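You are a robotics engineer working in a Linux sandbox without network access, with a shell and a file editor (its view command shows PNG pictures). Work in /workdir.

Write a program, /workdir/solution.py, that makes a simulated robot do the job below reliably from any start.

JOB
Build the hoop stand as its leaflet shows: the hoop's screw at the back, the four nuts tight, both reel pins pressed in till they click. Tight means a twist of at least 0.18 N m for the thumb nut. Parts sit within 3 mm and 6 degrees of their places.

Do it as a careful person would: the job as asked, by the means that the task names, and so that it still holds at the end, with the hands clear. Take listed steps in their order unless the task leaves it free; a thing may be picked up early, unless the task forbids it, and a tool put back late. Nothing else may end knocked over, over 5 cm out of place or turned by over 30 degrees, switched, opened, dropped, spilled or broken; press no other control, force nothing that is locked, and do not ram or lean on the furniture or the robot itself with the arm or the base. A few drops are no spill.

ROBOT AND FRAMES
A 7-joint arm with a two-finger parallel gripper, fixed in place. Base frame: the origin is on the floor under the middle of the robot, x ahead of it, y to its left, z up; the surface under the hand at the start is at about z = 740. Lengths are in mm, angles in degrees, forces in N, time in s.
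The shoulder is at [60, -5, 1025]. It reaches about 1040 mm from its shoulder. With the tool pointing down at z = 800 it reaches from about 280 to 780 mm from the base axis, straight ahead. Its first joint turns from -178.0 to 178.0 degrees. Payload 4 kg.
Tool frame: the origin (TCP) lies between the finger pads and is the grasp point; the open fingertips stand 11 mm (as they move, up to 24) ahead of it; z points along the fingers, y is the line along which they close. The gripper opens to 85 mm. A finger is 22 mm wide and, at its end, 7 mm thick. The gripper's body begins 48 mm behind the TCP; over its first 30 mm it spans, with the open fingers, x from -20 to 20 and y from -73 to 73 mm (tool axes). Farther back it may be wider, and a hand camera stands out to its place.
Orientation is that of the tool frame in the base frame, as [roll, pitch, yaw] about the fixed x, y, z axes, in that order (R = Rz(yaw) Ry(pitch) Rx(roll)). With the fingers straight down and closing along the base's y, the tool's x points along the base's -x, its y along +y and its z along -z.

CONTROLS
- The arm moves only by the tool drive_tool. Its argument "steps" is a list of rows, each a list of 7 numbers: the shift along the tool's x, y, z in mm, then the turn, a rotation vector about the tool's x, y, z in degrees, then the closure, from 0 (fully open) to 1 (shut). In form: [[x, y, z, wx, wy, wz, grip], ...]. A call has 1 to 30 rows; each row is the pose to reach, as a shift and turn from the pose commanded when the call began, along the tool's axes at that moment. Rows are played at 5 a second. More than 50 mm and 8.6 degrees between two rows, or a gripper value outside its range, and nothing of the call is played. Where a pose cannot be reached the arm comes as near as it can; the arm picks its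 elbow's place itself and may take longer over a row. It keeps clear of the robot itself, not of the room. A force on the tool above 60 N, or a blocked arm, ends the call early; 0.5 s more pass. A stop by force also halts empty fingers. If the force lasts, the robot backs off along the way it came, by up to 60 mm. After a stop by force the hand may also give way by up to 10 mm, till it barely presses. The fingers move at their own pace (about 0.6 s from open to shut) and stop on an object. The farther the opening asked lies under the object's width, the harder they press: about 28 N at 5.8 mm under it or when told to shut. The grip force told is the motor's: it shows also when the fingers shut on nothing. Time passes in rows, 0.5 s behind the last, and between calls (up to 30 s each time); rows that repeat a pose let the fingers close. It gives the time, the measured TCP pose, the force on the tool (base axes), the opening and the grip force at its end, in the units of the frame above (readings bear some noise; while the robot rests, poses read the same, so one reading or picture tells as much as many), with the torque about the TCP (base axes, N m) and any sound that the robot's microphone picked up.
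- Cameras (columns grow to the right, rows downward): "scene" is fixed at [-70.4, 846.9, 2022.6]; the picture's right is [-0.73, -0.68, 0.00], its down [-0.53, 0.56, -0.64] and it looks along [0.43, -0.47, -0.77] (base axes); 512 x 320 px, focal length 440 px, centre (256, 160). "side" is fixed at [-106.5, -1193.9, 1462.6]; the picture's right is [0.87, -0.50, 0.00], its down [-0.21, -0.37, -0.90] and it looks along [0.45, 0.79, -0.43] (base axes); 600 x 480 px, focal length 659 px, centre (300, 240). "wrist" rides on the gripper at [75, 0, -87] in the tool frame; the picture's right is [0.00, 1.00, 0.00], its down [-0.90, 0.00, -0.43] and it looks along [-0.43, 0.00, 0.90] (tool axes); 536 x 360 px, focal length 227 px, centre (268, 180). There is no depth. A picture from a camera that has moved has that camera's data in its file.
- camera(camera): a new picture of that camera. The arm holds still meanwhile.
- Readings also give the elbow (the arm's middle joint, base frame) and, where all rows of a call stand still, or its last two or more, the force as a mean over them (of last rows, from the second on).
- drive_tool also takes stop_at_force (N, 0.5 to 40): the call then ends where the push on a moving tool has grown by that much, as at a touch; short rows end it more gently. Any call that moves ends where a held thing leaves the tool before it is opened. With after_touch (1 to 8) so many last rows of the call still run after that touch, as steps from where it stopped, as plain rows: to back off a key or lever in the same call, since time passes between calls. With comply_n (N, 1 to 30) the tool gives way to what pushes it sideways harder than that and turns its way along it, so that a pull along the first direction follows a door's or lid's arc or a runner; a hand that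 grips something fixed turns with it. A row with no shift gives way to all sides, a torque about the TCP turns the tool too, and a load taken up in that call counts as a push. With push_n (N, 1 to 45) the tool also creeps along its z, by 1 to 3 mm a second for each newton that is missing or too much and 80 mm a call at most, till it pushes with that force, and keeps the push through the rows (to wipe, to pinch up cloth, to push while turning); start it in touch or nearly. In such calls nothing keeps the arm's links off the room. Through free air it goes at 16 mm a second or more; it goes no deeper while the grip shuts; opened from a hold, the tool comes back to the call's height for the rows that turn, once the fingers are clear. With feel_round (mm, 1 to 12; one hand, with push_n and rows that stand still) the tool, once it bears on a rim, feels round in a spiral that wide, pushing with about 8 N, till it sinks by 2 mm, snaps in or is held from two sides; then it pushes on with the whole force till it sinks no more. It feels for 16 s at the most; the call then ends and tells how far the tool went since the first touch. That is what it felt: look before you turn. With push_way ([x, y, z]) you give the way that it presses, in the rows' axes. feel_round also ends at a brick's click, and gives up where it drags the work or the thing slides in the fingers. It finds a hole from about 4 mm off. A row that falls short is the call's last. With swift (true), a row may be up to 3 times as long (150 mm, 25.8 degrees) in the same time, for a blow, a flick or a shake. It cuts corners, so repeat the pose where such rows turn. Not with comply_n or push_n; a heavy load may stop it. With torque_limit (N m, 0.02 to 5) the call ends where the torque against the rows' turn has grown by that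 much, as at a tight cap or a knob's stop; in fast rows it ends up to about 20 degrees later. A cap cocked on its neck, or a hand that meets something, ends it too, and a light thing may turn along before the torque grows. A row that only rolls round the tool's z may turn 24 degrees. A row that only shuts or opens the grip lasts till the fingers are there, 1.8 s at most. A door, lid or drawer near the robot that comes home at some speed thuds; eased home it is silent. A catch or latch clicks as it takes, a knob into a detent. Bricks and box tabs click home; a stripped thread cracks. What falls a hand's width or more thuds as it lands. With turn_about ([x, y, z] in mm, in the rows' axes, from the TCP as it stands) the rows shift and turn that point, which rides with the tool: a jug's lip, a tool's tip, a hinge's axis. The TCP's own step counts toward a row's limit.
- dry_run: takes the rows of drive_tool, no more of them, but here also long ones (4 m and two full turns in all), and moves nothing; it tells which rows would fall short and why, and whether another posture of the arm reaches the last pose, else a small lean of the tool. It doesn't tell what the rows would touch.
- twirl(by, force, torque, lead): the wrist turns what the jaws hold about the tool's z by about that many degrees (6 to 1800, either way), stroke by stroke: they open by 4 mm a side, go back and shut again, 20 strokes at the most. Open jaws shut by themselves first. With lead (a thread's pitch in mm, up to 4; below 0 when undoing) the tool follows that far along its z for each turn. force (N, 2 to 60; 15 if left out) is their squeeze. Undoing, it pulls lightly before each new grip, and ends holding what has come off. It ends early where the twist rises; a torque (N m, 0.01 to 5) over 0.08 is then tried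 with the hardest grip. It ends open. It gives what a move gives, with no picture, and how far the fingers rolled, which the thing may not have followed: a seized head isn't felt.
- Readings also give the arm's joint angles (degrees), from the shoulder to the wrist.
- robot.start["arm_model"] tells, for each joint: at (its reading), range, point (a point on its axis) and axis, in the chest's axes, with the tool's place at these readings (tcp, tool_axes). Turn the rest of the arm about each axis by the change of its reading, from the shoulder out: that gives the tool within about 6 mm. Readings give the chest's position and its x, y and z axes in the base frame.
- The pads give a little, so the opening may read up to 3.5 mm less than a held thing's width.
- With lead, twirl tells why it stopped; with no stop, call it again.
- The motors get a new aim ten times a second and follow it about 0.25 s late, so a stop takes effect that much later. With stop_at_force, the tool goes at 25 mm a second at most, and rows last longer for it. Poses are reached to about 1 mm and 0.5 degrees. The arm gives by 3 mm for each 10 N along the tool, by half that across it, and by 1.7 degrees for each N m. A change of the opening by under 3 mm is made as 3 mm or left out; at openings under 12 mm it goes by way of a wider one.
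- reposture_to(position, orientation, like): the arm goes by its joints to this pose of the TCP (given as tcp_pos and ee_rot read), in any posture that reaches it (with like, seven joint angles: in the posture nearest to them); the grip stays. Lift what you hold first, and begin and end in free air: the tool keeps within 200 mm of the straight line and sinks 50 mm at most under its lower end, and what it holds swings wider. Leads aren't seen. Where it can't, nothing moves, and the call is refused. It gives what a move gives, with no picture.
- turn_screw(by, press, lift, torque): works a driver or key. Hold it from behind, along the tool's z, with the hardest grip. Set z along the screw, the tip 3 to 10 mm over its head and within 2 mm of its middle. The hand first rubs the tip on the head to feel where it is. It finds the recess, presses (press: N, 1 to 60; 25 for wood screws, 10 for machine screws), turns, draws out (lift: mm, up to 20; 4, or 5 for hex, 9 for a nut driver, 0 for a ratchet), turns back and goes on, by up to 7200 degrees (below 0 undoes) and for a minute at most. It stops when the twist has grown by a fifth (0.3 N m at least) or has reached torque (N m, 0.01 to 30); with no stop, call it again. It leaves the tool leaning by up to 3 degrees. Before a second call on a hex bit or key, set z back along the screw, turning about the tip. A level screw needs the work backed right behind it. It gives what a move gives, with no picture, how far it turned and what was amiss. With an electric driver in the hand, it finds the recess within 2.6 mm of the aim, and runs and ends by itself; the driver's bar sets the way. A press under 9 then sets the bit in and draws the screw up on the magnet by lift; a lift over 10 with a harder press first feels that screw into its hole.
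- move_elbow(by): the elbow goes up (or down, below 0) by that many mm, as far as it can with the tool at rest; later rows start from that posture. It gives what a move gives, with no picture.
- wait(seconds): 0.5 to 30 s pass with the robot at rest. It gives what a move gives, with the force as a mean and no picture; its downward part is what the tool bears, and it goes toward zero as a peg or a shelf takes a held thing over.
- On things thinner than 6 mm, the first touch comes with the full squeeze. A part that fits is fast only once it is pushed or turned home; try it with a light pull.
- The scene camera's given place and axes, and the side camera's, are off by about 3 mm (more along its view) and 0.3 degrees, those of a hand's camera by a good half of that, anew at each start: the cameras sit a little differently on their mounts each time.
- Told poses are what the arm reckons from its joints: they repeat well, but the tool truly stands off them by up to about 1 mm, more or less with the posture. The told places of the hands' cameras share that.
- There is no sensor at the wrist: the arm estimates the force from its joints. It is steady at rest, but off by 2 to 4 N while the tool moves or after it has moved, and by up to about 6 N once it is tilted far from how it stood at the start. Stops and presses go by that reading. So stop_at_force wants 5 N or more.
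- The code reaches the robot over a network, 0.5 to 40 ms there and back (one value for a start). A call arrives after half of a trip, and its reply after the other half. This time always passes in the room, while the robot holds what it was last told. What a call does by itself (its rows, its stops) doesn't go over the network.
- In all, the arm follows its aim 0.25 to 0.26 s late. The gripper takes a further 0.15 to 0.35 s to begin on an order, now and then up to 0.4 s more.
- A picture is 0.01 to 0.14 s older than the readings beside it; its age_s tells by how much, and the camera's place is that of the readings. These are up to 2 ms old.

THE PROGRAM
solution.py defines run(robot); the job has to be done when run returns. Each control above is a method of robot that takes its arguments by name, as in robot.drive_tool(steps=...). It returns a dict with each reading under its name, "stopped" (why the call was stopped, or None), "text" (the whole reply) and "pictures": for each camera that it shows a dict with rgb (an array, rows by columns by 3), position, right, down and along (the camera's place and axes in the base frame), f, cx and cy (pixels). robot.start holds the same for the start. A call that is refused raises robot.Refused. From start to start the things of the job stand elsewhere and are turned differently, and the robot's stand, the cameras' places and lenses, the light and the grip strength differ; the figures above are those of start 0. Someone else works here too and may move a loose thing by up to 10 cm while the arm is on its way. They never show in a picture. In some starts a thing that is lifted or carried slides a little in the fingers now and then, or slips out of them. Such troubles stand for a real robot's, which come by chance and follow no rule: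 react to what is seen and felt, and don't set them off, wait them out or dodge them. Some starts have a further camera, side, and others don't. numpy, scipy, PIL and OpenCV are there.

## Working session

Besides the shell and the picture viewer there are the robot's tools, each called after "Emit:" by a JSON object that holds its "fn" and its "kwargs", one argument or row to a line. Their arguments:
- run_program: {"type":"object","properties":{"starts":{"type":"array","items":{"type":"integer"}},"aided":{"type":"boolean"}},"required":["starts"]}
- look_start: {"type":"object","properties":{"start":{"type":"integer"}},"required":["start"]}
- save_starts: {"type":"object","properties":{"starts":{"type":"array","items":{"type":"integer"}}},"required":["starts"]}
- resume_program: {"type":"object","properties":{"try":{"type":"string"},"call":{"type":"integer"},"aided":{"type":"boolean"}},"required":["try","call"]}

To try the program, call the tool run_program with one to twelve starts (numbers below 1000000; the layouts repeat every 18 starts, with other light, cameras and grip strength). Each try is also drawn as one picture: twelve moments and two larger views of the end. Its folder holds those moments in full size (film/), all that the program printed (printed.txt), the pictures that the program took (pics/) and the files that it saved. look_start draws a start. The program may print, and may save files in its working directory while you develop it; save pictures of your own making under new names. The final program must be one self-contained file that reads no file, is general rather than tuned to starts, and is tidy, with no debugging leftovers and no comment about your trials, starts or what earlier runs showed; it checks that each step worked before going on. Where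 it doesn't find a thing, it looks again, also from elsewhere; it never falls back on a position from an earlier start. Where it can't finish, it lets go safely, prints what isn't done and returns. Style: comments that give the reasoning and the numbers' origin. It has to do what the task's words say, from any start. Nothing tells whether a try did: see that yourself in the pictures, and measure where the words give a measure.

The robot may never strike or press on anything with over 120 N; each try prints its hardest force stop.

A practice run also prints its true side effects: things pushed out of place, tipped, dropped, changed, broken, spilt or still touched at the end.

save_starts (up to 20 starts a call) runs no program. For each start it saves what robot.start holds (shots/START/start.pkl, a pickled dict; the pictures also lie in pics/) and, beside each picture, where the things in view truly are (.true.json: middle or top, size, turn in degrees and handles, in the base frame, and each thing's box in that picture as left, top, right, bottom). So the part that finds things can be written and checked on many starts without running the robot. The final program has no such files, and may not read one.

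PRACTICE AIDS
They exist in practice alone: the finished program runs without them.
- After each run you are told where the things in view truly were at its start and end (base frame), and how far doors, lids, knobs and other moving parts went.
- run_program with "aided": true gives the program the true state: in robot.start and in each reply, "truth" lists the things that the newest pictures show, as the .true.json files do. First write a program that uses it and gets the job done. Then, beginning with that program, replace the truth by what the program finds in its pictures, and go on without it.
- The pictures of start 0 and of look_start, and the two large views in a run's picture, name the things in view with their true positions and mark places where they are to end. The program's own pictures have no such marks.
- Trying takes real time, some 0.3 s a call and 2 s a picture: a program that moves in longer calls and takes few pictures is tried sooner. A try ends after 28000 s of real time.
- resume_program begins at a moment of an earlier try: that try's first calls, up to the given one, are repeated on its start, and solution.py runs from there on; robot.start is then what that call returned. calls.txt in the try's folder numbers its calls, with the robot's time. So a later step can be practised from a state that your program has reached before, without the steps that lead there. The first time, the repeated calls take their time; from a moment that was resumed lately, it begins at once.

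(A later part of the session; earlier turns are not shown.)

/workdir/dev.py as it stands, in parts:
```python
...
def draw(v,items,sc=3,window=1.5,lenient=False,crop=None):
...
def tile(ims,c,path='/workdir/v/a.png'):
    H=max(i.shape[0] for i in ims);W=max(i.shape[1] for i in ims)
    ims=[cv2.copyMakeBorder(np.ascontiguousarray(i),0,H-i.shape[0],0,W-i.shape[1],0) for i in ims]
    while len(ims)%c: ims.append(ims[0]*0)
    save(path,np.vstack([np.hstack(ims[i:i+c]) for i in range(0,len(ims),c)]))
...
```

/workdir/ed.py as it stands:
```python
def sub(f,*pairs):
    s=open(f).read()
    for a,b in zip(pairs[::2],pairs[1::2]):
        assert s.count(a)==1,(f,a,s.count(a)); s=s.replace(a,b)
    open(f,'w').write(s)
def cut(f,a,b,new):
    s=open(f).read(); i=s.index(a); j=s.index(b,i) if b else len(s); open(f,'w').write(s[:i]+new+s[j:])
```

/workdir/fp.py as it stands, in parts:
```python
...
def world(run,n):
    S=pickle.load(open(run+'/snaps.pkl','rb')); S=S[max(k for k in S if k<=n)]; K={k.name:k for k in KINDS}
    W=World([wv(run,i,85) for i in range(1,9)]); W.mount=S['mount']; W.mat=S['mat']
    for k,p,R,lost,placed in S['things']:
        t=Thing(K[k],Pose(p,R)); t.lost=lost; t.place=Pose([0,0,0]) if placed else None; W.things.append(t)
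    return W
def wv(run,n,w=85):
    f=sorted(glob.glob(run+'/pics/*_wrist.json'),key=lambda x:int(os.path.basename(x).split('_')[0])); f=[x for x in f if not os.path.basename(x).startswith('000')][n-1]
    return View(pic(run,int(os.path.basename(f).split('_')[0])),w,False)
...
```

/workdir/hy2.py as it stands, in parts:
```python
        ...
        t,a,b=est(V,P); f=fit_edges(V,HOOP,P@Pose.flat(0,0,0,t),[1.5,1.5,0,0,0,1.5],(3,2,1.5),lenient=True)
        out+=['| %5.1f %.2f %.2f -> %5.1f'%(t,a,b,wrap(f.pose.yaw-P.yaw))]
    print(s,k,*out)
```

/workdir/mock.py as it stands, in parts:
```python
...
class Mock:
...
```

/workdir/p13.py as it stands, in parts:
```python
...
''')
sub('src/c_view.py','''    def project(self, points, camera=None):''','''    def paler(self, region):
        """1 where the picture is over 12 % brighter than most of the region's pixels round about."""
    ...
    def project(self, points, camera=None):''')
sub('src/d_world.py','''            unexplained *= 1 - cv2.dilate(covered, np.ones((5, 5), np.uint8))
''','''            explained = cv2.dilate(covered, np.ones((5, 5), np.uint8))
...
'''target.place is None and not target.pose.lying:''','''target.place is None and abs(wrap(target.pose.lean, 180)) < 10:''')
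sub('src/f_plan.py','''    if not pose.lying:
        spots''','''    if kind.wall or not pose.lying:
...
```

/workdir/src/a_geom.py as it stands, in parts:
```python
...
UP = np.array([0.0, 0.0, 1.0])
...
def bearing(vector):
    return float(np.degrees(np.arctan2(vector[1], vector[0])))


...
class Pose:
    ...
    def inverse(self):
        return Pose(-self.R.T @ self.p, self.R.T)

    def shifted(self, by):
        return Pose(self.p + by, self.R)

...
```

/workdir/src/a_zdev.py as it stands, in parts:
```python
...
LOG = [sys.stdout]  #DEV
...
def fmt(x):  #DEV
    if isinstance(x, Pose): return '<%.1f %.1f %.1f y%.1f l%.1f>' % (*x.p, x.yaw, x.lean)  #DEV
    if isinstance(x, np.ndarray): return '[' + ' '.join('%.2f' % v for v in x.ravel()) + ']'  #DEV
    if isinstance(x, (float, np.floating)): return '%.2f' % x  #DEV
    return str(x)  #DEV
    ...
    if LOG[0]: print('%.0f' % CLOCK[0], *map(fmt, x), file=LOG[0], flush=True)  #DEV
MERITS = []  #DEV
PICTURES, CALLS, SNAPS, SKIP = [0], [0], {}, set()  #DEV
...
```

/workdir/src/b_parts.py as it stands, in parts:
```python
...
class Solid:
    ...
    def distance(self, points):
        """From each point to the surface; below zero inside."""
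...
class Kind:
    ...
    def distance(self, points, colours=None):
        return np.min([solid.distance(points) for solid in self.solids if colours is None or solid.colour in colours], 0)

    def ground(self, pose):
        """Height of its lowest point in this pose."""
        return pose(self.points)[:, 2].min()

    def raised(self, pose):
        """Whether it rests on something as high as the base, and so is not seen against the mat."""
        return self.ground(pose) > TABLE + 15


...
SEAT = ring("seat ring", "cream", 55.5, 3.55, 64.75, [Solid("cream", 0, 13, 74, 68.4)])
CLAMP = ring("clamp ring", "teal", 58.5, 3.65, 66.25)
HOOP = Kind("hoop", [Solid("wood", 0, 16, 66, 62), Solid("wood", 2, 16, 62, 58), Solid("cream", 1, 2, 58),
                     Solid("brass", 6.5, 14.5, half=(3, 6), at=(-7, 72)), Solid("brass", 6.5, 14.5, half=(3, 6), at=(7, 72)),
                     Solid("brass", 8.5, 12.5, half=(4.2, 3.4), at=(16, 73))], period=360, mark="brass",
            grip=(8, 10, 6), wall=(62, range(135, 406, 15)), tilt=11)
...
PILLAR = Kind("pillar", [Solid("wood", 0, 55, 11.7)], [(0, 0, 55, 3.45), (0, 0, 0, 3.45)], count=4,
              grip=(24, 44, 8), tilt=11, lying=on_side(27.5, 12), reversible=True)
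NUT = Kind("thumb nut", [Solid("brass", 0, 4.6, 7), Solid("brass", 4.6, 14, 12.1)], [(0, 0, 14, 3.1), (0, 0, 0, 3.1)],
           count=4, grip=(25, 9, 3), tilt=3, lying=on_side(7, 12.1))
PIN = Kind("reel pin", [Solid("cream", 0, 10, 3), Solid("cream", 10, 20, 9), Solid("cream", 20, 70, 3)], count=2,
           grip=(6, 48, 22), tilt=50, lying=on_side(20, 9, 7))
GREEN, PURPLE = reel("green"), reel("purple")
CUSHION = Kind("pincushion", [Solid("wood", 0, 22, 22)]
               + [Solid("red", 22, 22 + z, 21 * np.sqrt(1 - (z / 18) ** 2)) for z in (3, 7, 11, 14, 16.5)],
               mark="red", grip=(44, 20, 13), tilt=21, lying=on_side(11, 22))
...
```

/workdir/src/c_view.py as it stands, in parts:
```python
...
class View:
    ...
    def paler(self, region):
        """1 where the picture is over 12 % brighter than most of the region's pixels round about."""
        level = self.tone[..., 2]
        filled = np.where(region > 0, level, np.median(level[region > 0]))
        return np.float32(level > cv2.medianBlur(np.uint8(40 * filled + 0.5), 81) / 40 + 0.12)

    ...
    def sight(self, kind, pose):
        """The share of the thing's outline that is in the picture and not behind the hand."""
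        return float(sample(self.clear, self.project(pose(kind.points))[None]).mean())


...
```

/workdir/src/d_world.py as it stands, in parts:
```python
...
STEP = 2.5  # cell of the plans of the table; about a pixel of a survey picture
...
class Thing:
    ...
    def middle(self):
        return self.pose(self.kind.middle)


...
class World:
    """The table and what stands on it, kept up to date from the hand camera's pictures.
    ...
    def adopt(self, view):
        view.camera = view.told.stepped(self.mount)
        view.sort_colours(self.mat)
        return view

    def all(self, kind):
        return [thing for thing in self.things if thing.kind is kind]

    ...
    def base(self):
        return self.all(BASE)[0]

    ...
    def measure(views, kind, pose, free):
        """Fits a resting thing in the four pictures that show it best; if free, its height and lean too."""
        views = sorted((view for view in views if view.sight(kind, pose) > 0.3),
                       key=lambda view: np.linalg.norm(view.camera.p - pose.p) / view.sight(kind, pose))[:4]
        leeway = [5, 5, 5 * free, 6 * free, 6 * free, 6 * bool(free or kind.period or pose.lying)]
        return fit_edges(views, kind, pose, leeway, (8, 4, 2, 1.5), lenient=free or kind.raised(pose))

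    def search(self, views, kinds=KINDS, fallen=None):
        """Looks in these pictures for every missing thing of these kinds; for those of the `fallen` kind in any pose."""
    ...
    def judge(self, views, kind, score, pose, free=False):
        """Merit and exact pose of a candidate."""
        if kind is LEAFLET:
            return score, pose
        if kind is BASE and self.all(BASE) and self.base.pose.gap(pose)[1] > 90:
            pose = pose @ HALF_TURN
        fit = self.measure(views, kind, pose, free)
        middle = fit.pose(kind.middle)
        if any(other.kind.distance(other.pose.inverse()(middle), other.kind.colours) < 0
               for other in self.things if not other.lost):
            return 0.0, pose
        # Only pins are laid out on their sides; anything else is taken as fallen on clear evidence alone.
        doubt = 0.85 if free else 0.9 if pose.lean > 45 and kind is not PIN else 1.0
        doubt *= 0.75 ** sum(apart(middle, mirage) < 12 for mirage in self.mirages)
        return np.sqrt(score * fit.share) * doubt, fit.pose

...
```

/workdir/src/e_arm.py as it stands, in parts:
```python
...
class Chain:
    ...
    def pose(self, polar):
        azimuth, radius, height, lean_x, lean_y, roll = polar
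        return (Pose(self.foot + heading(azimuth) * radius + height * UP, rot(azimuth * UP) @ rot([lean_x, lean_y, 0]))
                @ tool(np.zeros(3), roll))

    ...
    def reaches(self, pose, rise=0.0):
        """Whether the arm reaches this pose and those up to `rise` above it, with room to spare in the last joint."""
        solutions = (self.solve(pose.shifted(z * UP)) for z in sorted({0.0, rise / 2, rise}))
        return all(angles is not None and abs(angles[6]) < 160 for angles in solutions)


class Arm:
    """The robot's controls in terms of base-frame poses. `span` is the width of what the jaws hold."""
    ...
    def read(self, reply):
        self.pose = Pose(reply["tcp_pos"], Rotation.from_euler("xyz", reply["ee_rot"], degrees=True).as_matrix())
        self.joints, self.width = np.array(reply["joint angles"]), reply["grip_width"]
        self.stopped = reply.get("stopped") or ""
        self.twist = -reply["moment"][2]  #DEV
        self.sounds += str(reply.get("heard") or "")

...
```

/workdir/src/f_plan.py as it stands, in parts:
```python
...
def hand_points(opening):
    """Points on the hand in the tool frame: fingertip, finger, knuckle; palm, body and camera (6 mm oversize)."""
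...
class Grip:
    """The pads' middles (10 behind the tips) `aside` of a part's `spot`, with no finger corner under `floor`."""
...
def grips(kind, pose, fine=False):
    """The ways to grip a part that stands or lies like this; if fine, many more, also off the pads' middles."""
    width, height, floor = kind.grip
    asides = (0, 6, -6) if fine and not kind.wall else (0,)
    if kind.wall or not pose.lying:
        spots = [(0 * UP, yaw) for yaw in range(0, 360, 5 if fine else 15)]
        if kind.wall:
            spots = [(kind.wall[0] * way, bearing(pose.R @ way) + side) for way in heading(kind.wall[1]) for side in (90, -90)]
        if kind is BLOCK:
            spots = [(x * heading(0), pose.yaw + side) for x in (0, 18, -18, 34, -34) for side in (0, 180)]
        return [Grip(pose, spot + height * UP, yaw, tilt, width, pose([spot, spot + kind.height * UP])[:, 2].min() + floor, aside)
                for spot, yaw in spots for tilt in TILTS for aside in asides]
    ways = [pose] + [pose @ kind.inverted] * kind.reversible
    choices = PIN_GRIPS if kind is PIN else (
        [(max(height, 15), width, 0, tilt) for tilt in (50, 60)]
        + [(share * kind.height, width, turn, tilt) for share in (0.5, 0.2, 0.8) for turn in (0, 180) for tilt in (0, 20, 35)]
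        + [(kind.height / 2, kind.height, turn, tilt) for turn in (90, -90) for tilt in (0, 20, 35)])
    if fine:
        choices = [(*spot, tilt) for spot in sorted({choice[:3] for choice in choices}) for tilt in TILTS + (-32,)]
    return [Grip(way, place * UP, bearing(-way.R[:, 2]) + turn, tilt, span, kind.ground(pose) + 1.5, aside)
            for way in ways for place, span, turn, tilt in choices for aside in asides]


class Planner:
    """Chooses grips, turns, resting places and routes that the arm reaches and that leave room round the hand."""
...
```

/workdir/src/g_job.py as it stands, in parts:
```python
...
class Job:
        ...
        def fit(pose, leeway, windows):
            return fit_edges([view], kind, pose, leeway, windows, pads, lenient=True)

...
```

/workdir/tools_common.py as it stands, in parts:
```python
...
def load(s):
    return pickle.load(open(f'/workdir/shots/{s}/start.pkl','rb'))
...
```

```bash
cd /workdir; cat dev.py lk.py | head -70; cat > fg.py <<'EOF'
from fp import *
import mock
run='runs/030_start254'; W=world(run,25); V=[W.adopt(wv(run,n)) for n in (26,27,28,29)]
W.search(V,fallen=PILLAR)
th=[t for t in W.all(PILLAR) if t.place is None][0]
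B=W.base.pose.inverse()
print('in base', B(th.middle), 'ends', B(th.pose([[0,0,0],[0,0,55]])), 'base',W.base.pose.p,W.base.pose.yaw)
for t in W.all(PILLAR): print(B(t.pose.p),t.place is not None)
r=mock.Mock(2); P=Planner(Arm(r),W)
th.pose=th.pose.shifted((774-th.middle[2])*UP)
import collections
res=[]
for g in grips(PILLAR,th.pose,True):
    pts=g.pose(hand_points(round(g.width+8)))
    worst=[]
    for t in W.things:
        d=t.kind.distance(t.pose.inverse()(np.vstack([pts+z*UP for z in (0,5,35)])))
        worst.append((d.min(),t.kind.name,int(d.argmin()//len(pts)),hand_points(round(g.width+8))[d.argmin()%len(pts)].round()))
    w=min(worst,key=lambda x:x[0]); res.append((w[0],g.tilt,g.width,w[1:],P.chain.reaches(g.pose,120)))
res.sort(key=lambda x:-x[0])
for x in res[:15]: print(x)
EOF
OMP_NUM_THREADS=1 python fg.py
```

```text
import glob,pickle,os,json,time,numpy as np,cv2
for f in sorted(glob.glob('/workdir/src/*.py')): exec(compile(open(f).read(),f,'exec'),globals())
from tools_common import load,truth,save,lp
np.set_printoptions(precision=2,suppress=True,linewidth=200)
def pic(run,n):
    P=json.load(open(f'{run}/pics/{n:03d}_wrist.json')); P['rgb']=cv2.imread(f'{run}/pics/{n:03d}_wrist.png')[...,::-1].copy(); return P
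PAL={'mat':(0,110,60),'cream':(255,255,220),'wood':(170,100,40),'teal':(0,200,220),'green':(0,255,0),'purple':(200,0,255),'red':(255,0,0),'brass':(255,220,0)}
def labels(v):
    im=np.zeros(v.rgb.shape,np.uint8)
    for k,c in PAL.items(): im[v.colour(k)>0]=c
    im[v.clear==0]//=2
    return im
def draw(v,items,sc=3,window=1.5,lenient=False,crop=None):
    im=cv2.resize(np.clip(v.rgb*(.6+.6*v.clear[...,None]),0,255).astype(np.uint8),None,fx=sc,fy=sc,interpolation=cv2.INTER_CUBIC)
    for kind,pose in items:
        pts,n,px,f=find_edges(v,v.camera,kind,pose,window,lenient)
        if not len(pts): continue
        for a,b,ok in zip(v.project(pose(pts)),px,f):
            good=ok and np.linalg.norm(a-b)<.8
            cv2.circle(im,tuple(np.round(((a+.5)*sc-.5)*16).astype(int).tolist()),16,(0,255,0) if good else (255,0,0),-1,cv2.LINE_AA,4)
    if crop:
        c=v.project(items[0][1](items[0][0].middle))*sc; im=cv2.getRectSubPix(im,(crop,crop),tuple(map(float,c)))
    return im
def tile(ims,c,path='/workdir/v/a.png'):
    H=max(i.shape[0] for i in ims);W=max(i.shape[1] for i in ims)
    ims=[cv2.copyMakeBorder(np.ascontiguousarray(i),0,H-i.shape[0],0,W-i.shape[1],0) for i in ims]
    while len(ims)%c: ims.append(ims[0]*0)
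    save(path,np.vstack([np.hstack(ims[i:i+c]) for i in range(0,len(ims),c)]))
SURVEYS={int(d.split('start')[1])%18:d for d in sorted(glob.glob('/workdir/runs/02[12]_start*')) if os.path.exists(d+'/c3.pkl')}
def survey(l): return [lp(f'{SURVEYS[l]}/{n}.pkl')['P'] for n in [f's{i}' for i in range(8)]+[f'c{i}' for i in range(4)] if os.path.exists(f'{SURVEYS[l]}/{n}.pkl')]
# lk.py run n n n : pictures with model overlay
import sys
from dev import *
def state(run,n):
    S=pickle.load(open(run+'/snaps.pkl','rb'))[n]; K={k.name:k for k in KINDS}
    f=sorted(glob.glob(run+'/pics/*_wrist.json'),key=lambda x:int(os.path.basename(x).split('_')[0])); f=[x for x in f if not os.path.basename(x).startswith('000')][n-1]
    v=View(pic(run,int(os.path.basename(f).split('_')[0])),S['w'],bool(S['held'])); v.camera=v.told.stepped(S['mount']); v.sort_colours(S['mat'])
    return v,S,[(K[k],Pose(p,R)) for k,p,R,lost,placed in S['things']]
if __name__=='__main__':
    ims=[]
    for a in sys.argv[1:]:
        if not a.isdigit(): run=glob.glob('runs/'+a)[0]; continue
        v,S,T=state(run,int(a)); T=[(k,p) for k,p in T if k is not LEAFLET and np.linalg.norm(p.p-v.camera.p)<330]
        im=draw(v,T,sc=1.5,lenient=True); cv2.putText(im,a,(5,20),0,.7,(255,255,0),2); ims.append(im)
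    tile(ims,2)
0 found pillar [0.21, 0.26, 0.18, 0.0, 0.0, 0.0, 0.39, 0.4, 0.3, 0.74, 0.35, 0.25, 0.77, 0.54, 0.59, 0.76, 0.75, 0.0] <549.9 420.7 772.4 y155.8 l90.0>
in base [-3.27 29.9  32.43] ends [[-14.15  55.16  32.41]
 [  7.61   4.64  32.45]] base [518.82 372.98 740.  ] -47.4653598126965
[-14.15  55.16  32.41] False
[20. 60. 22.] True
[-100.   60.   22.] True
[-100.  -60.   22.] True
(np.float64(3.597932583882084), 20, 55, ('base', 0, array([-11.,  32.,  19.])), True)
(np.float64(3.597932583882084), 20, 55, ('base', 0, array([-11.,  32.,  19.])), True)
(np.float64(3.597932583882084), 20, 55, ('base', 0, array([-11.,  32.,  19.])), True)
(np.float64(3.597932583882084), 20, 55, ('base', 0, array([-11.,  32.,  19.])), True)
(np.float64(3.597932583882084), 20, 55, ('base', 0, array([-11.,  32.,  19.])), True)
(np.float64(3.597932583882084), 20, 55, ('base', 0, array([-11.,  32.,  19.])), True)
(np.float64(3.5345083414836154), 25, 55, ('base', 0, array([-11.,  32.,  19.])), True)
(np.float64(3.5345083414836154), 25, 55, ('base', 0, array([-11.,  32.,  19.])), True)
(np.float64(3.5345083414836154), 25, 55, ('base', 0, array([-11.,  32.,  19.])), True)
(np.float64(3.5345083414836154), 25, 55, ('base', 0, array([-11.,  32.,  19.])), True)
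(np.float64(3.5345083414836154), 25, 55, ('base', 0, array([-11.,  32.,  19.])), True)
(np.float64(3.5345083414836154), 25, 55, ('base', 0, array([-11.,  32.,  19.])), True)
(np.float64(3.423827042778157), 32, 55, ('base', 0, array([-11.,  32.,  19.])), True)
(np.float64(3.423827042778157), 32, 55, ('base', 0, array([-11.,  32.,  19.])), True)
(np.float64(3.2456165695987576), 32, 55, ('base', 0, array([ -61.,   51., -118.])), True)
```

```bash
cd /workdir; cat > p14.py <<'EOF'
from ed import *
sub('src/c_view.py','over 12 % brighter','over 20 % brighter','/ 40 + 0.12)','/ 40 + PALE[0])')
sub('src/a_zdev.py','MERITS = []  #DEV','MERITS = []; PALE = [0.18]  #DEV')
sub('src/d_world.py','doubt = 0.85 if free','doubt = 0.75 if free')
sub('src/f_plan.py','''    return [Grip(way, place * UP, bearing(-way.R[:, 2]) + turn, tilt, span, kind.ground(pose) + 1.5, aside)
            for way in ways for place, span, turn, tilt in choices for aside in asides]''',
'''    shifts = [(1.5, aside) for aside in asides] + [(5, 0)] * fine
    return [Grip(way, place * UP, bearing(-way.R[:, 2]) + turn, tilt, span, kind.ground(pose) + rise, aside)
            for way in ways for place, span, turn, tilt in choices for rise, aside in shifts]''')
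EOF
python p14.py
cat > fg2.py <<'EOF'
from fp import *
run='runs/030_start254'
for p in (0.12,0.15,0.18,0.22,0.26):
    PALE[0]=p; W=world(run,25); V=[W.adopt(wv(run,n)) for n in (26,27,28,29)]
    print(p,end=' '); W.search(V,fallen=PILLAR)
EOF
OMP_NUM_THREADS=1 python fg2.py
```

```text
0.12 0 found pillar [0.21, 0.26, 0.18, 0.0, 0.0, 0.0, 0.39, 0.4, 0.3, 0.74, 0.35, 0.25, 0.68, 0.48, 0.52, 0.67, 0.66, 0.0] <550.0 420.6 774.0 y65.8 l90.0>
0.15 0 found pillar [0.21, 0.25, 0.19, 0.0, 0.0, 0.0, 0.38, 0.39, 0.26, 0.72, 0.26, 0.29, 0.48, 0.0, 0.67, 0.66, 0.63, 0.0] <550.0 420.6 774.0 y65.8 l90.0>
0.18 0 found pillar [0.21, 0.26, 0.19, 0.0, 0.0, 0.0, 0.37, 0.31, 0.23, 0.69, 0.37, 0.27, 0.0, 0.47, 0.0, 0.46, 0.43, 0.39] <550.0 420.6 774.0 y65.8 l90.0>
0.22 0 found pillar [0.26, 0.26, 0.17, 0.0, 0.0, 0.0, 0.33, 0.3, 0.19, 0.52, 0.25, 0.25, 0.62, 0.43, 0.44, 0.3, 0.46, 0.48] <550.1 420.7 773.7 y155.6 l90.8>
0.26 0 found pillar [0.24, 0.25, 0.0, 0.0, 0.0, 0.32, 0.29, 0.49, 0.24, 0.24, 0.6, 0.6, 0.59, 0.59, 0.0, 0.0] <550.0 420.8 774.4 y156.5 l90.5>
```

```bash
cd /workdir; cat > fg3.py <<'EOF'
# false finds: every thing is known, one phantom is "missing"
from fp import *
import sys
LOG[0]=None; PALE[0]=0.15
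oj=World.judge; REC=[]
def judge(s,views,kind,score,pose,free=False):
    m,p=oj(s,views,kind,score,pose,free); REC.append((m,free,kind.raised(p),p,score)); return 0.0,p
World.judge=judge
def test(run,ns,kinds,tag):
    S=pickle.load(open(run+'/snaps.pkl','rb'))
    n0=max([k for k in S if k<=ns[0]] or [min(S)])
    W=world(run,n0); 
    if S[n0]['held']: return
    V=[W.adopt(wv(run,n,S[n]['w'] if n in S else S[n0]['w'])) for n in ns]; out=[]
    for k in kinds:
        k.count+=1; REC.clear(); W.search(V,[k],fallen=k if len(ns)>1 else None); k.count-=1
        f=lambda a:max([r for r in REC if (r[1],r[2] or r[1])==a],key=lambda r:r[0],default=(0,))
        out.append('%s %.2f/%.2f/%.2f'%(k.name.split()[-1][:4],f((False,False))[0],f((False,True))[0],f((True,True))[0]))
    print(run[-3:],tag,ns[0],' '.join(out),flush=True)
for st in sys.argv[1:]:
    run='runs/030_start'+st; S=pickle.load(open(run+'/snaps.pkl','rb')); ks=sorted(S)
    KK=[PILLAR,NUT,PIN,GREEN,CUSHION]
    test(run,[9,10,11,12],KK+[SEAT,HOOP,CLAMP],'bare')
    # the circle after the hoop
    gaps=[a for a,b in zip(ks,ks[1:]) if b-a==5]
    for a in gaps[:1]: test(run,[a+1,a+2,a+3,a+4],KK+[CLAMP],'circ')
    L=open(run+'/log.txt').read().split('\n'); conf=[]; last=0
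    for l in L:
        w=l.split()
        if len(w)>2 and w[1]=='look': last=int(w[2])
        if len(w)>2 and w[1]=='CONFIRM': conf.append(last)
    for n in conf[0:16:3]: test(run,[n],KK,'one ')
EOF
(OMP_NUM_THREADS=1 timeout 550 python fg3.py 245 246 247 > /tmp/a.txt 2>&1 &  OMP_NUM_THREADS=1 timeout 550 python fg3.py 248 250 252 > /tmp/b.txt 2>&1; wait); cat /tmp/a.txt /tmp/b.txt
```

```text
245 bare 9 pill 0.25/0.37/0.43 nut 0.00/0.00/0.00 pin 0.40/0.24/0.34 reel 0.00/0.00/0.15 pinc 0.00/0.00/0.10 ring 0.00/0.00/0.40 hoop 0.00/0.00/0.15 ring 0.00/0.00/0.00
245 circ 31 pill 0.20/0.21/0.36 nut 0.00/0.00/0.00 pin 0.47/0.20/0.40 reel 0.00/0.00/0.11 pinc 0.00/0.00/0.00 ring 0.00/0.00/0.00
245 one  15 pill 0.29/0.33/0.00 nut 0.00/0.00/0.00 pin 0.34/0.23/0.00 reel 0.00/0.00/0.00 pinc 0.00/0.00/0.00
245 one  24 pill 0.25/0.51/0.00 nut 0.00/0.00/0.00 pin 0.43/0.21/0.00 reel 0.00/0.00/0.00 pinc 0.00/0.00/0.00
245 one  39 pill 0.26/0.41/0.00 nut 0.00/0.00/0.00 pin 0.45/0.19/0.00 reel 0.00/0.00/0.00 pinc 0.00/0.00/0.00
245 one  50 pill 0.36/0.57/0.00 nut 0.00/0.00/0.00 pin 0.54/0.21/0.00 reel 0.00/0.00/0.00 pinc 0.00/0.00/0.00
245 one  73 pill 0.27/0.36/0.00 nut 0.00/0.00/0.00 pin 0.44/0.58/0.00 reel 0.00/0.00/0.00 pinc 0.22/0.26/0.00
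245 one  87 pill 0.36/0.47/0.00 nut 0.00/0.00/0.00 pin 0.45/0.00/0.00 reel 0.00/0.00/0.00 pinc 0.00/0.00/0.00
246 bare 9 pill 0.14/0.28/0.28 nut 0.00/0.00/0.00 pin 0.44/0.18/0.32 reel 0.00/0.00/0.16 pinc 0.00/0.00/0.00 ring 0.00/0.00/0.39 hoop 0.00/0.00/0.00 ring 0.00/0.00/0.00
246 circ 33 pill 0.00/0.20/0.23 nut 0.00/0.00/0.00 pin 0.38/0.27/0.44 reel 0.00/0.00/0.15 pinc 0.00/0.00/0.00 ring 0.00/0.00/0.00
246 one  16 pill 0.00/0.00/0.00 nut 0.00/0.00/0.00 pin 0.43/0.26/0.00 reel 0.00/0.00/0.00 pinc 0.00/0.00/0.00
246 one  31 pill 0.12/0.36/0.00 nut 0.00/0.00/0.00 pin 0.48/0.24/0.00 reel 0.00/0.00/0.00 pinc 0.00/0.00/0.00
246 one  49 pill 0.22/0.45/0.00 nut 0.00/0.00/0.00 pin 0.42/0.00/0.00 reel 0.00/0.00/0.00 pinc 0.00/0.00/0.00
246 one  60 pill 0.28/0.41/0.00 nut 0.00/0.00/0.00 pin 0.61/0.26/0.00 reel 0.00/0.00/0.00 pinc 0.00/0.00/0.00
246 one  80 pill 0.35/0.39/0.00 nut 0.00/0.00/0.00 pin 0.42/0.00/0.00 reel 0.00/0.00/0.00 pinc 0.00/0.00/0.00
246 one  89 pill 0.34/0.52/0.00 nut 0.00/0.00/0.00 pin 0.41/0.00/0.00 reel 0.00/0.00/0.00 pinc 0.00/0.00/0.00
247 bare 9 pill 0.17/0.28/0.26 nut 0.00/0.00/0.00 pin 0.45/0.22/0.33 reel 0.00/0.00/0.10 pinc 0.00/0.00/0.00 ring 0.00/0.00/0.29 hoop 0.00/0.00/0.00 ring 0.00/0.00/0.00
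247 circ 33 pill 0.00/0.00/0.00 nut 0.00/0.00/0.00 pin 0.41/0.00/0.25 reel 0.00/0.00/0.00 pinc 0.00/0.00/0.00 ring 0.00/0.00/0.00
247 one  15 pill 0.26/0.27/0.00 nut 0.00/0.00/0.00 pin 0.00/0.27/0.00 reel 0.00/0.00/0.00 pinc 0.00/0.00/0.00
247 one  26 pill 0.00/0.00/0.00 nut 0.00/0.00/0.00 pin 0.34/0.25/0.00 reel 0.00/0.00/0.00 pinc 0.00/0.00/0.00
247 one  39 pill 0.32/0.46/0.00 nut 0.00/0.00/0.00 pin 0.31/0.31/0.00 reel 0.00/0.00/0.00 pinc 0.00/0.00/0.00
247 one  50 pill 0.50/0.51/0.00 nut 0.00/0.00/0.00 pin 0.35/0.30/0.00 reel 0.00/0.00/0.00 pinc 0.00/0.00/0.00
247 one  70 pill 0.29/0.37/0.00 nut 0.00/0.00/0.00 pin 0.71/0.26/0.00 reel 0.00/0.00/0.00 pinc 0.00/0.00/0.00
247 one  80 pill 0.23/0.30/0.00 nut 0.00/0.00/0.00 pin 0.42/0.00/0.00 reel 0.00/0.00/0.00 pinc 0.00/0.00/0.00
248 bare 9 pill 0.00/0.00/0.25 nut 0.00/0.00/0.00 pin 0.49/0.21/0.35 reel 0.00/0.00/0.00 pinc 0.00/0.00/0.00 ring 0.00/0.00/0.00 hoop 0.00/0.00/0.00 ring 0.00/0.00/0.00
248 circ 36 pill 0.13/0.17/0.34 nut 0.00/0.00/0.00 pin 0.42/0.22/0.40 reel 0.00/0.00/0.00 pinc 0.00/0.00/0.00 ring 0.00/0.00/0.00
248 one  15 pill 0.00/0.29/0.00 nut 0.00/0.00/0.00 pin 0.36/0.25/0.00 reel 0.00/0.00/0.00 pinc 0.00/0.00/0.00
248 one  24 pill 0.20/0.36/0.00 nut 0.00/0.00/0.00 pin 0.46/0.23/0.00 reel 0.00/0.00/0.00 pinc 0.00/0.00/0.00
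248 one  45 pill 0.27/0.47/0.00 nut 0.00/0.00/0.00 pin 0.40/0.00/0.00 reel 0.00/0.00/0.00 pinc 0.00/0.00/0.00
248 one  56 pill 0.23/0.40/0.00 nut 0.00/0.00/0.00 pin 0.45/0.00/0.00 reel 0.00/0.00/0.00 pinc 0.00/0.00/0.00
248 one  78 pill 0.00/0.31/0.00 nut 0.00/0.00/0.00 pin 0.60/0.57/0.00 reel 0.00/0.00/0.00 pinc 0.17/0.18/0.00
248 one  87 pill 0.34/0.54/0.00 nut 0.00/0.00/0.00 pin 0.30/0.00/0.00 reel 0.00/0.00/0.00 pinc 0.00/0.00/0.00
250 bare 9 pill 0.21/0.27/0.30 nut 0.00/0.00/0.00 pin 0.41/0.23/0.34 reel 0.00/0.00/0.15 pinc 0.00/0.00/0.09 ring 0.00/0.00/0.00 hoop 0.00/0.00/0.00 ring 0.00/0.00/0.00
250 circ 32 pill 0.21/0.21/0.26 nut 0.00/0.00/0.00 pin 0.38/0.21/0.24 reel 0.00/0.00/0.00 pinc 0.00/0.00/0.00 ring 0.00/0.00/0.00
250 one  15 pill 0.24/0.37/0.00 nut 0.00/0.00/0.00 pin 0.31/0.24/0.00 reel 0.00/0.00/0.00 pinc 0.00/0.00/0.00
250 one  24 pill 0.28/0.43/0.00 nut 0.00/0.00/0.00 pin 0.32/0.25/0.00 reel 0.00/0.00/0.00 pinc 0.00/0.00/0.00
250 one  38 pill 0.28/0.37/0.00 nut 0.00/0.00/0.00 pin 0.17/0.21/0.00 reel 0.00/0.00/0.00 pinc 0.00/0.00/0.00
250 one  49 pill 0.27/0.42/0.00 nut 0.00/0.00/0.00 pin 0.36/0.28/0.00 reel 0.00/0.00/0.00 pinc 0.00/0.00/0.00
250 one  71 pill 0.37/0.44/0.00 nut 0.00/0.00/0.00 pin 0.60/0.63/0.00 reel 0.00/0.00/0.00 pinc 0.30/0.25/0.00
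250 one  80 pill 0.26/0.46/0.00 nut 0.00/0.00/0.00 pin 0.00/0.00/0.00 reel 0.00/0.00/0.00 pinc 0.00/0.00/0.00
252 bare 9 pill 0.21/0.34/0.41 nut 0.00/0.00/0.00 pin 0.53/0.29/0.42 reel 0.00/0.00/0.16 pinc 0.00/0.00/0.11 ring 0.00/0.00/0.49 hoop 0.00/0.00/0.16 ring 0.00/0.00/0.00
252 circ 31 pill 0.24/0.32/0.36 nut 0.00/0.00/0.00 pin 0.53/0.00/0.40 reel 0.00/0.00/0.10 pinc 0.00/0.00/0.00 ring 0.00/0.00/0.00
252 one  15 pill 0.27/0.34/0.00 nut 0.00/0.00/0.00 pin 0.48/0.28/0.00 reel 0.00/0.00/0.00 pinc 0.00/0.00/0.00
252 one  24 pill 0.29/0.45/0.00 nut 0.00/0.00/0.00 pin 0.49/0.21/0.00 reel 0.00/0.00/0.00 pinc 0.00/0.00/0.00
252 one  40 pill 0.26/0.46/0.00 nut 0.00/0.00/0.00 pin 0.47/0.00/0.00 reel 0.00/0.00/0.00 pinc 0.00/0.00/0.00
252 one  53 pill 0.32/0.52/0.00 nut 0.00/0.00/0.00 pin 0.55/0.19/0.00 reel 0.00/0.00/0.00 pinc 0.00/0.00/0.00
252 one  73 pill 0.31/0.39/0.00 nut 0.00/0.00/0.00 pin 0.58/0.60/0.00 reel 0.00/0.00/0.00 pinc 0.15/0.20/0.00
252 one  82 pill 0.37/0.61/0.00 nut 0.00/0.00/0.00 pin 0.53/0.15/0.00 reel 0.00/0.00/0.00 pinc 0.00/0.00/0.00
```

```bash
cd /workdir; cat > fg4.py <<'EOF'
from fp import *
import sys
LOG[0]=None; PALE[0]=0.15
oj=World.judge; REC=[]
def judge(s,views,kind,score,pose,free=False):
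    m,p=oj(s,views,kind,score,pose,free); REC.append((m,free,kind.raised(p),p,score)); return 0.0,p
World.judge=judge
ims=[]
def test(st,ns,k,raised):
    run='runs/030_start%d'%st
    S=pickle.load(open(run+'/snaps.pkl','rb'))
    n0=max([x for x in S if x<=ns[0]] or [min(S)])
    W=world(run,n0)
    V=[W.adopt(wv(run,n,S[n]['w'] if n in S else S[n0]['w'])) for n in ns]
    k.count+=1; REC.clear(); W.search(V,[k],fallen=k if len(ns)>1 else None); k.count-=1
    r=max([r for r in REC if (r[2] or r[1])==raised],key=lambda r:r[0])
    v=max(V,key=lambda v:v.sight(k,r[3])); fit=W.measure(V,k,r[3],r[1])
    im=draw(v,[(k,r[3])],sc=2,lenient=True,crop=300); 
    cv2.putText(im,'%d %d %s m%.2f s%.2f n%d'%(st,ns[0],k.name[-4:],r[0],r[4],fit.count),(3,15),0,.5,(255,255,0),1); ims.append(im); print(st,ns,k.name,'%.2f %.2f'%(r[0],r[4]),fit.count,fmt(r[3]),[fmt(t.pose) for t in W.all(k)][:2])
C=[9,10,11,12]
for a in [(245,C,PIN,False),(245,[31,32,33,34],PIN,False),(245,[50],PIN,False),(246,[60],PIN,False),(247,[70],PIN,False),(248,C,PIN,False),(248,[78],PIN,True),(250,[71],PIN,False),(252,C,PIN,False),(252,C,SEAT,True),(252,[82],PILLAR,True),(245,[50],PILLAR,True),(247,[50],PILLAR,False),(245,C,PILLAR,True),(246,[31],PIN,False)]: test(*a)
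tile(ims,5)
EOF
OMP_NUM_THREADS=1 python fg4.py
```

```text
245 [9, 10, 11, 12] reel pin 0.40 0.57 44 <371.7 104.4 751.4 y-50.4 l97.0> ['<501.0 200.2 751.4 y-105.1 l97.0>', '<714.0 135.7 751.4 y-99.6 l97.0>']
245 [31, 32, 33, 34] reel pin 0.47 0.58 35 <268.2 207.3 751.4 y-50.3 l97.0> ['<500.4 199.2 751.4 y-104.6 l97.0>', '<714.0 135.7 751.4 y-99.6 l97.0>']
245 [50] reel pin 0.54 0.62 31 <298.4 181.4 751.4 y142.5 l97.0> ['<500.4 199.2 751.4 y-104.6 l97.0>', '<714.0 135.7 751.4 y-99.6 l97.0>']
246 [60] reel pin 0.61 0.60 30 <336.7 18.8 751.4 y95.9 l97.0> ['<438.9 -158.5 751.4 y123.9 l97.0>', '<496.1 -52.4 750.0 y0.0 l0.0>']
247 [70] reel pin 0.71 0.69 46 <831.6 -422.8 751.4 y119.7 l97.0> ['<483.9 54.2 752.0 y97.8 l0.0>', '<491.2 0.7 752.0 y7.8 l0.0>']
248 [9, 10, 11, 12] reel pin 0.49 0.57 41 <826.4 -206.3 751.4 y30.0 l97.0> ['<546.5 54.0 751.4 y123.8 l97.0>', '<697.7 14.4 751.4 y55.6 l97.0>']
248 [78] reel pin 0.57 0.73 27 <466.8 236.5 773.4 y148.8 l97.0> ['<615.9 298.0 752.0 y-53.8 l0.0>', '<582.0 255.9 752.0 y-53.8 l0.0>']
250 [71] reel pin 0.60 0.68 30 <502.2 -37.3 751.4 y105.3 l97.0> ['<602.1 -136.5 752.0 y-89.4 l0.0>', '<656.1 -136.0 752.0 y-89.4 l0.0>']
252 [9, 10, 11, 12] reel pin 0.53 0.79 49 <287.4 -36.3 751.4 y-95.2 l97.0> ['<422.6 -354.3 751.4 y-165.0 l97.0>', '<414.5 -240.3 751.4 y-123.7 l97.0>']
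252 [9, 10, 11, 12] seat ring 0.49 0.54 367 <314.7 -128.7 782.7 y-89.8 l53.1> ['<507.2 241.9 740.0 y8.0 l0.0>']
252 [82] pillar 0.61 0.80 30 <420.5 -21.8 774.0 y88.7 l90.0> ['<440.3 103.0 762.0 y-31.5 l0.0>', '<557.2 -20.0 762.0 y-46.5 l0.0>']
245 [50] pillar 0.57 0.62 43 <578.3 355.7 774.0 y45.3 l90.0> ['<321.5 392.2 762.0 y-29.8 l0.0>', '<406.1 477.3 762.0 y-14.8 l0.0>']
247 [50] pillar 0.50 0.67 36 <721.7 9.6 740.0 y0.0 l0.0> ['<570.7 12.8 762.0 y-22.2 l0.0>', '<673.2 148.0 762.0 y-52.2 l0.0>']
245 [9, 10, 11, 12] pillar 0.43 0.77 129 <495.4 265.8 790.3 y154.1 l162.1> ['<96.7 604.7 740.0 y0.0 l0.0>', '<291.7 562.4 740.0 y0.0 l0.0>']
246 [31] reel pin 0.48 0.55 23 <336.7 183.8 751.4 y96.9 l97.0> ['<438.4 -159.0 751.4 y123.7 l97.0>', '<495.9 -52.2 750.0 y0.0 l0.0>']
```

View /workdir/v/a.png

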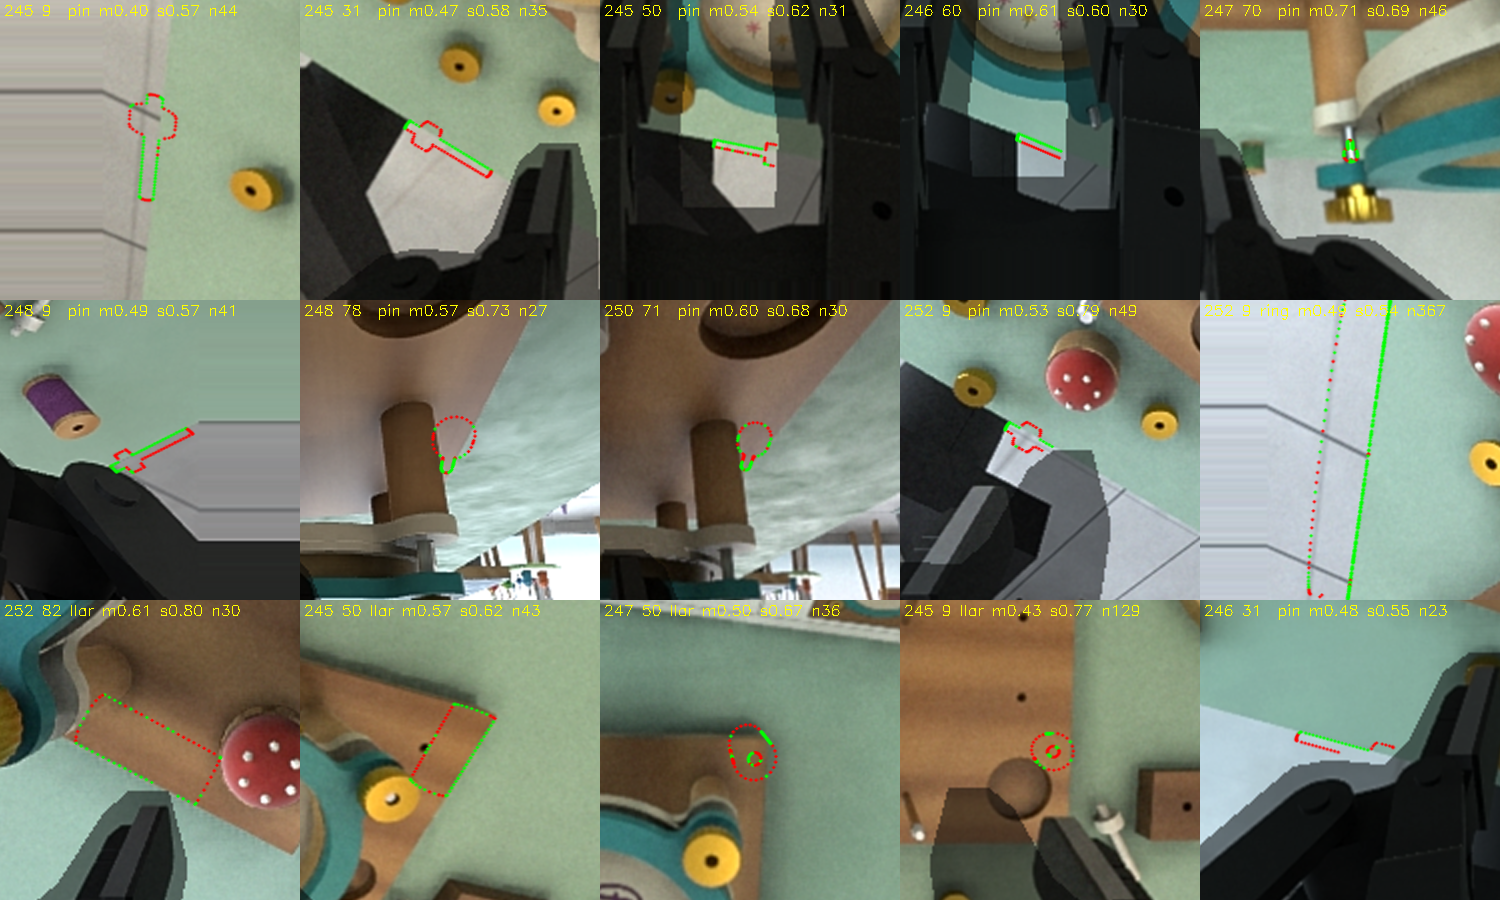

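```bash
cd /workdir; python - <<'EOF'
import glob,re,collections
sv=collections.defaultdict(list)
for f in sorted(glob.glob('runs/0[23][089]_start*/log.txt')):
    late=False; prev=''
    for l in open(f):
        if ' STEP ' in l: late=True
        m=re.match(r'(\d+) found (.*?) (\[.*?\]) (.*)',l)
        if m:
            ms=eval(m[3]); b=max(ms or [0])
            if not late: sv[m[2]].append(b)
            elif b>=0.3: print(f[5:17],m[1],m[2],b,m[4],prev)
        if ' look ' in l: prev='look'
        if ' find ' in l: prev='FIND'
for k,v in sv.items(): v=sorted(v); print(k,len(v),v[:6],v[len(v)//2])
EOF
```

```text
028_start222 476 thumb nut 0.94 <424.1 -135.7 740.0 y0.0 l0.0> look
028_start222 1386 reel pin 0.89 <357.7 -490.5 751.4 y38.1 l97.0> FIND
028_start223 763 thumb nut 0.86 <444.4 94.4 740.0 y0.0 l0.0> FIND
028_start223 791 thumb nut 0.88 <444.6 94.4 740.0 y0.0 l0.0> FIND
028_start223 820 thumb nut 0.86 <444.7 94.3 740.0 y0.0 l0.0> FIND
028_start223 848 thumb nut 0.87 <444.6 94.1 740.0 y0.0 l0.0> FIND
028_start223 877 thumb nut 0.86 <444.5 94.2 740.0 y0.0 l0.0> FIND
028_start223 906 thumb nut 0.88 <444.6 94.2 740.0 y0.0 l0.0> FIND
028_start223 936 thumb nut 0.88 <444.7 94.1 740.0 y0.0 l0.0> FIND
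028_start224 377 hoop 0.66 <617.5 -239.1 740.0 y86.5 l0.0> FIND
028_start229 327 clamp ring 0.89 <638.0 378.1 740.0 y18.8 l0.0> FIND
028_start230 453 clamp ring 0.81 <271.5 496.5 740.0 y77.9 l0.0> look
028_start231 550 thumb nut 0.9 <362.7 114.1 740.0 y0.0 l0.0> look
028_start232 381 thumb nut 0.91 <355.8 63.6 740.0 y0.0 l0.0> look
029_start233 1465 purple reel 0.67 <846.5 187.5 740.0 y0.0 l0.0> look
029_start234 344 clamp ring 0.88 <705.6 462.8 740.0 y38.4 l0.0> FIND
029_start235 1475 green reel 0.65 <682.0 -348.4 740.0 y0.0 l0.0> FIND
029_start237 1452 green reel 0.75 <587.9 -471.2 756.0 y121.3 l90.0> FIND
029_start240 351 clamp ring 0.89 <611.8 282.9 740.0 y3.2 l0.0> FIND
029_start240 509 thumb nut 0.61 <403.1 -44.8 752.1 y73.5 l90.0> look
029_start241 495 thumb nut 0.58 <341.8 90.4 740.0 y0.0 l0.0> look
029_start241 664 thumb nut 0.78 <635.0 128.7 762.0 y0.0 l0.0> look
029_start241 1679 reel pin 0.8 <586.5 -75.4 751.4 y-72.1 l97.0> FIND
029_start241 1685 reel pin 0.74 <586.3 -74.9 773.4 y-72.0 l97.0> look
029_start241 1718 reel pin 0.58 <589.2 -75.0 751.4 y-74.3 l97.0> FIND
029_start241 1725 reel pin 0.57 <589.4 -74.7 773.4 y-74.4 l97.0> look
029_start241 1773 reel pin 0.56 <336.2 -78.4 751.4 y-95.6 l97.0> FIND
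029_start241 1784 reel pin 0.51 <332.5 -139.4 751.4 y-92.8 l97.0> look
029_start241 1788 reel pin 0.52 <332.3 -187.0 751.4 y-93.0 l97.0> look
029_start241 1792 reel pin 0.48 <332.5 -141.0 751.4 y92.8 l97.0> look
029_start241 1797 reel pin 0.51 <332.3 -124.8 751.4 y-93.0 l97.0> look
029_start241 1828 reel pin 0.43 <330.9 168.0 751.4 y-92.1 l97.0> FIND
029_start241 1836 reel pin 0.51 <332.2 148.9 751.4 y92.8 l97.0> look
029_start241 1839 reel pin 0.48 <332.0 112.1 751.4 y-92.8 l97.0> look
029_start241 1843 reel pin 0.46 <332.0 -124.7 751.4 y92.9 l97.0> look
029_start241 1849 reel pin 0.48 <332.8 -28.0 751.4 y93.1 l97.0> look
029_start241 1881 reel pin 0.64 <604.6 -86.7 751.4 y-86.6 l97.0> FIND
029_start241 1896 reel pin 0.57 <652.7 55.7 751.4 y90.0 l97.0> look
029_start241 1928 reel pin 0.61 <581.5 -97.1 751.4 y-66.3 l97.0> FIND
029_start241 1937 reel pin 0.36 <588.5 -81.8 773.4 y-74.0 l97.0> look
029_start244 318 hoop 0.67 <644.8 -283.3 740.0 y-25.6 l0.0> FIND
029_start244 1447 green reel 0.58 <688.9 -426.7 740.0 y0.0 l0.0> look
030_start245 1319 reel pin 0.86 <711.5 206.8 751.4 y-144.8 l97.0> look
030_start245 1428 pincushion 0.71 <614.5 60.3 740.0 y0.0 l0.0> FIND
030_start246 439 seat ring 0.87 <465.9 484.1 740.0 y3.1 l0.0> FIND
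030_start247 1359 pincushion 0.69 <436.7 -274.8 740.0 y0.0 l0.0> look
030_start248 294 hoop 0.71 <716.9 212.7 740.0 y30.0 l0.0> FIND
030_start249 282 seat ring 0.84 <427.7 447.5 740.0 y78.9 l0.0> FIND
030_start249 389 clamp ring 0.86 <658.1 416.1 740.0 y-0.7 l0.0> FIND
030_start249 548 thumb nut 0.94 <399.4 183.3 740.0 y0.0 l0.0> look
030_start251 287 seat ring 0.87 <184.9 574.9 740.0 y44.4 l0.0> FIND
030_start251 432 thumb nut 0.72 <377.0 291.6 740.0 y0.0 l0.0> look
030_start251 736 thumb nut 0.97 <182.0 554.2 740.0 y0.0 l0.0> look
030_start251 1583 reel pin 0.84 <585.3 298.9 751.4 y-24.1 l97.0> FIND
030_start251 1775 green reel 0.75 <597.7 451.2 756.0 y89.9 l90.0> FIND
030_start251 1924 pincushion 0.77 <756.7 373.4 762.0 y-23.7 l90.0> FIND
030_start253 252 seat ring 0.82 <401.7 311.1 740.0 y-1.7 l0.0> FIND
030_start254 138 pillar 0.71 <366.6 547.2 752.0 y60.5 l90.0> look
base 36 [0.58, 0.58, 0.59, 0.6, 0.6, 0.61] 0.69
leaflet 36 [0.77, 0.79, 0.8, 0.8, 0.8, 0.8] 0.82
hoop 36 [0.6, 0.61, 0.62, 0.64, 0.64, 0.64] 0.67
seat ring 36 [0.74, 0.76, 0.77, 0.77, 0.78, 0.78] 0.82
clamp ring 36 [0.73, 0.76, 0.79, 0.8, 0.81, 0.83] 0.86
pin block 36 [0.72, 0.73, 0.74, 0.74, 0.74, 0.76] 0.87
pincushion 36 [0.57, 0.6, 0.6, 0.61, 0.62, 0.64] 0.66
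green reel 36 [0.59, 0.59, 0.59, 0.62, 0.62, 0.62] 0.66
purple reel 36 [0.53, 0.56, 0.57, 0.58, 0.58, 0.59] 0.62
pillar 144 [0.72, 0.72, 0.72, 0.72, 0.72, 0.72] 0.81
thumb nut 144 [0.72, 0.8, 0.8, 0.81, 0.82, 0.83] 0.9
reel pin 72 [0.64, 0.67, 0.7, 0.71, 0.72, 0.72] 0.8
```

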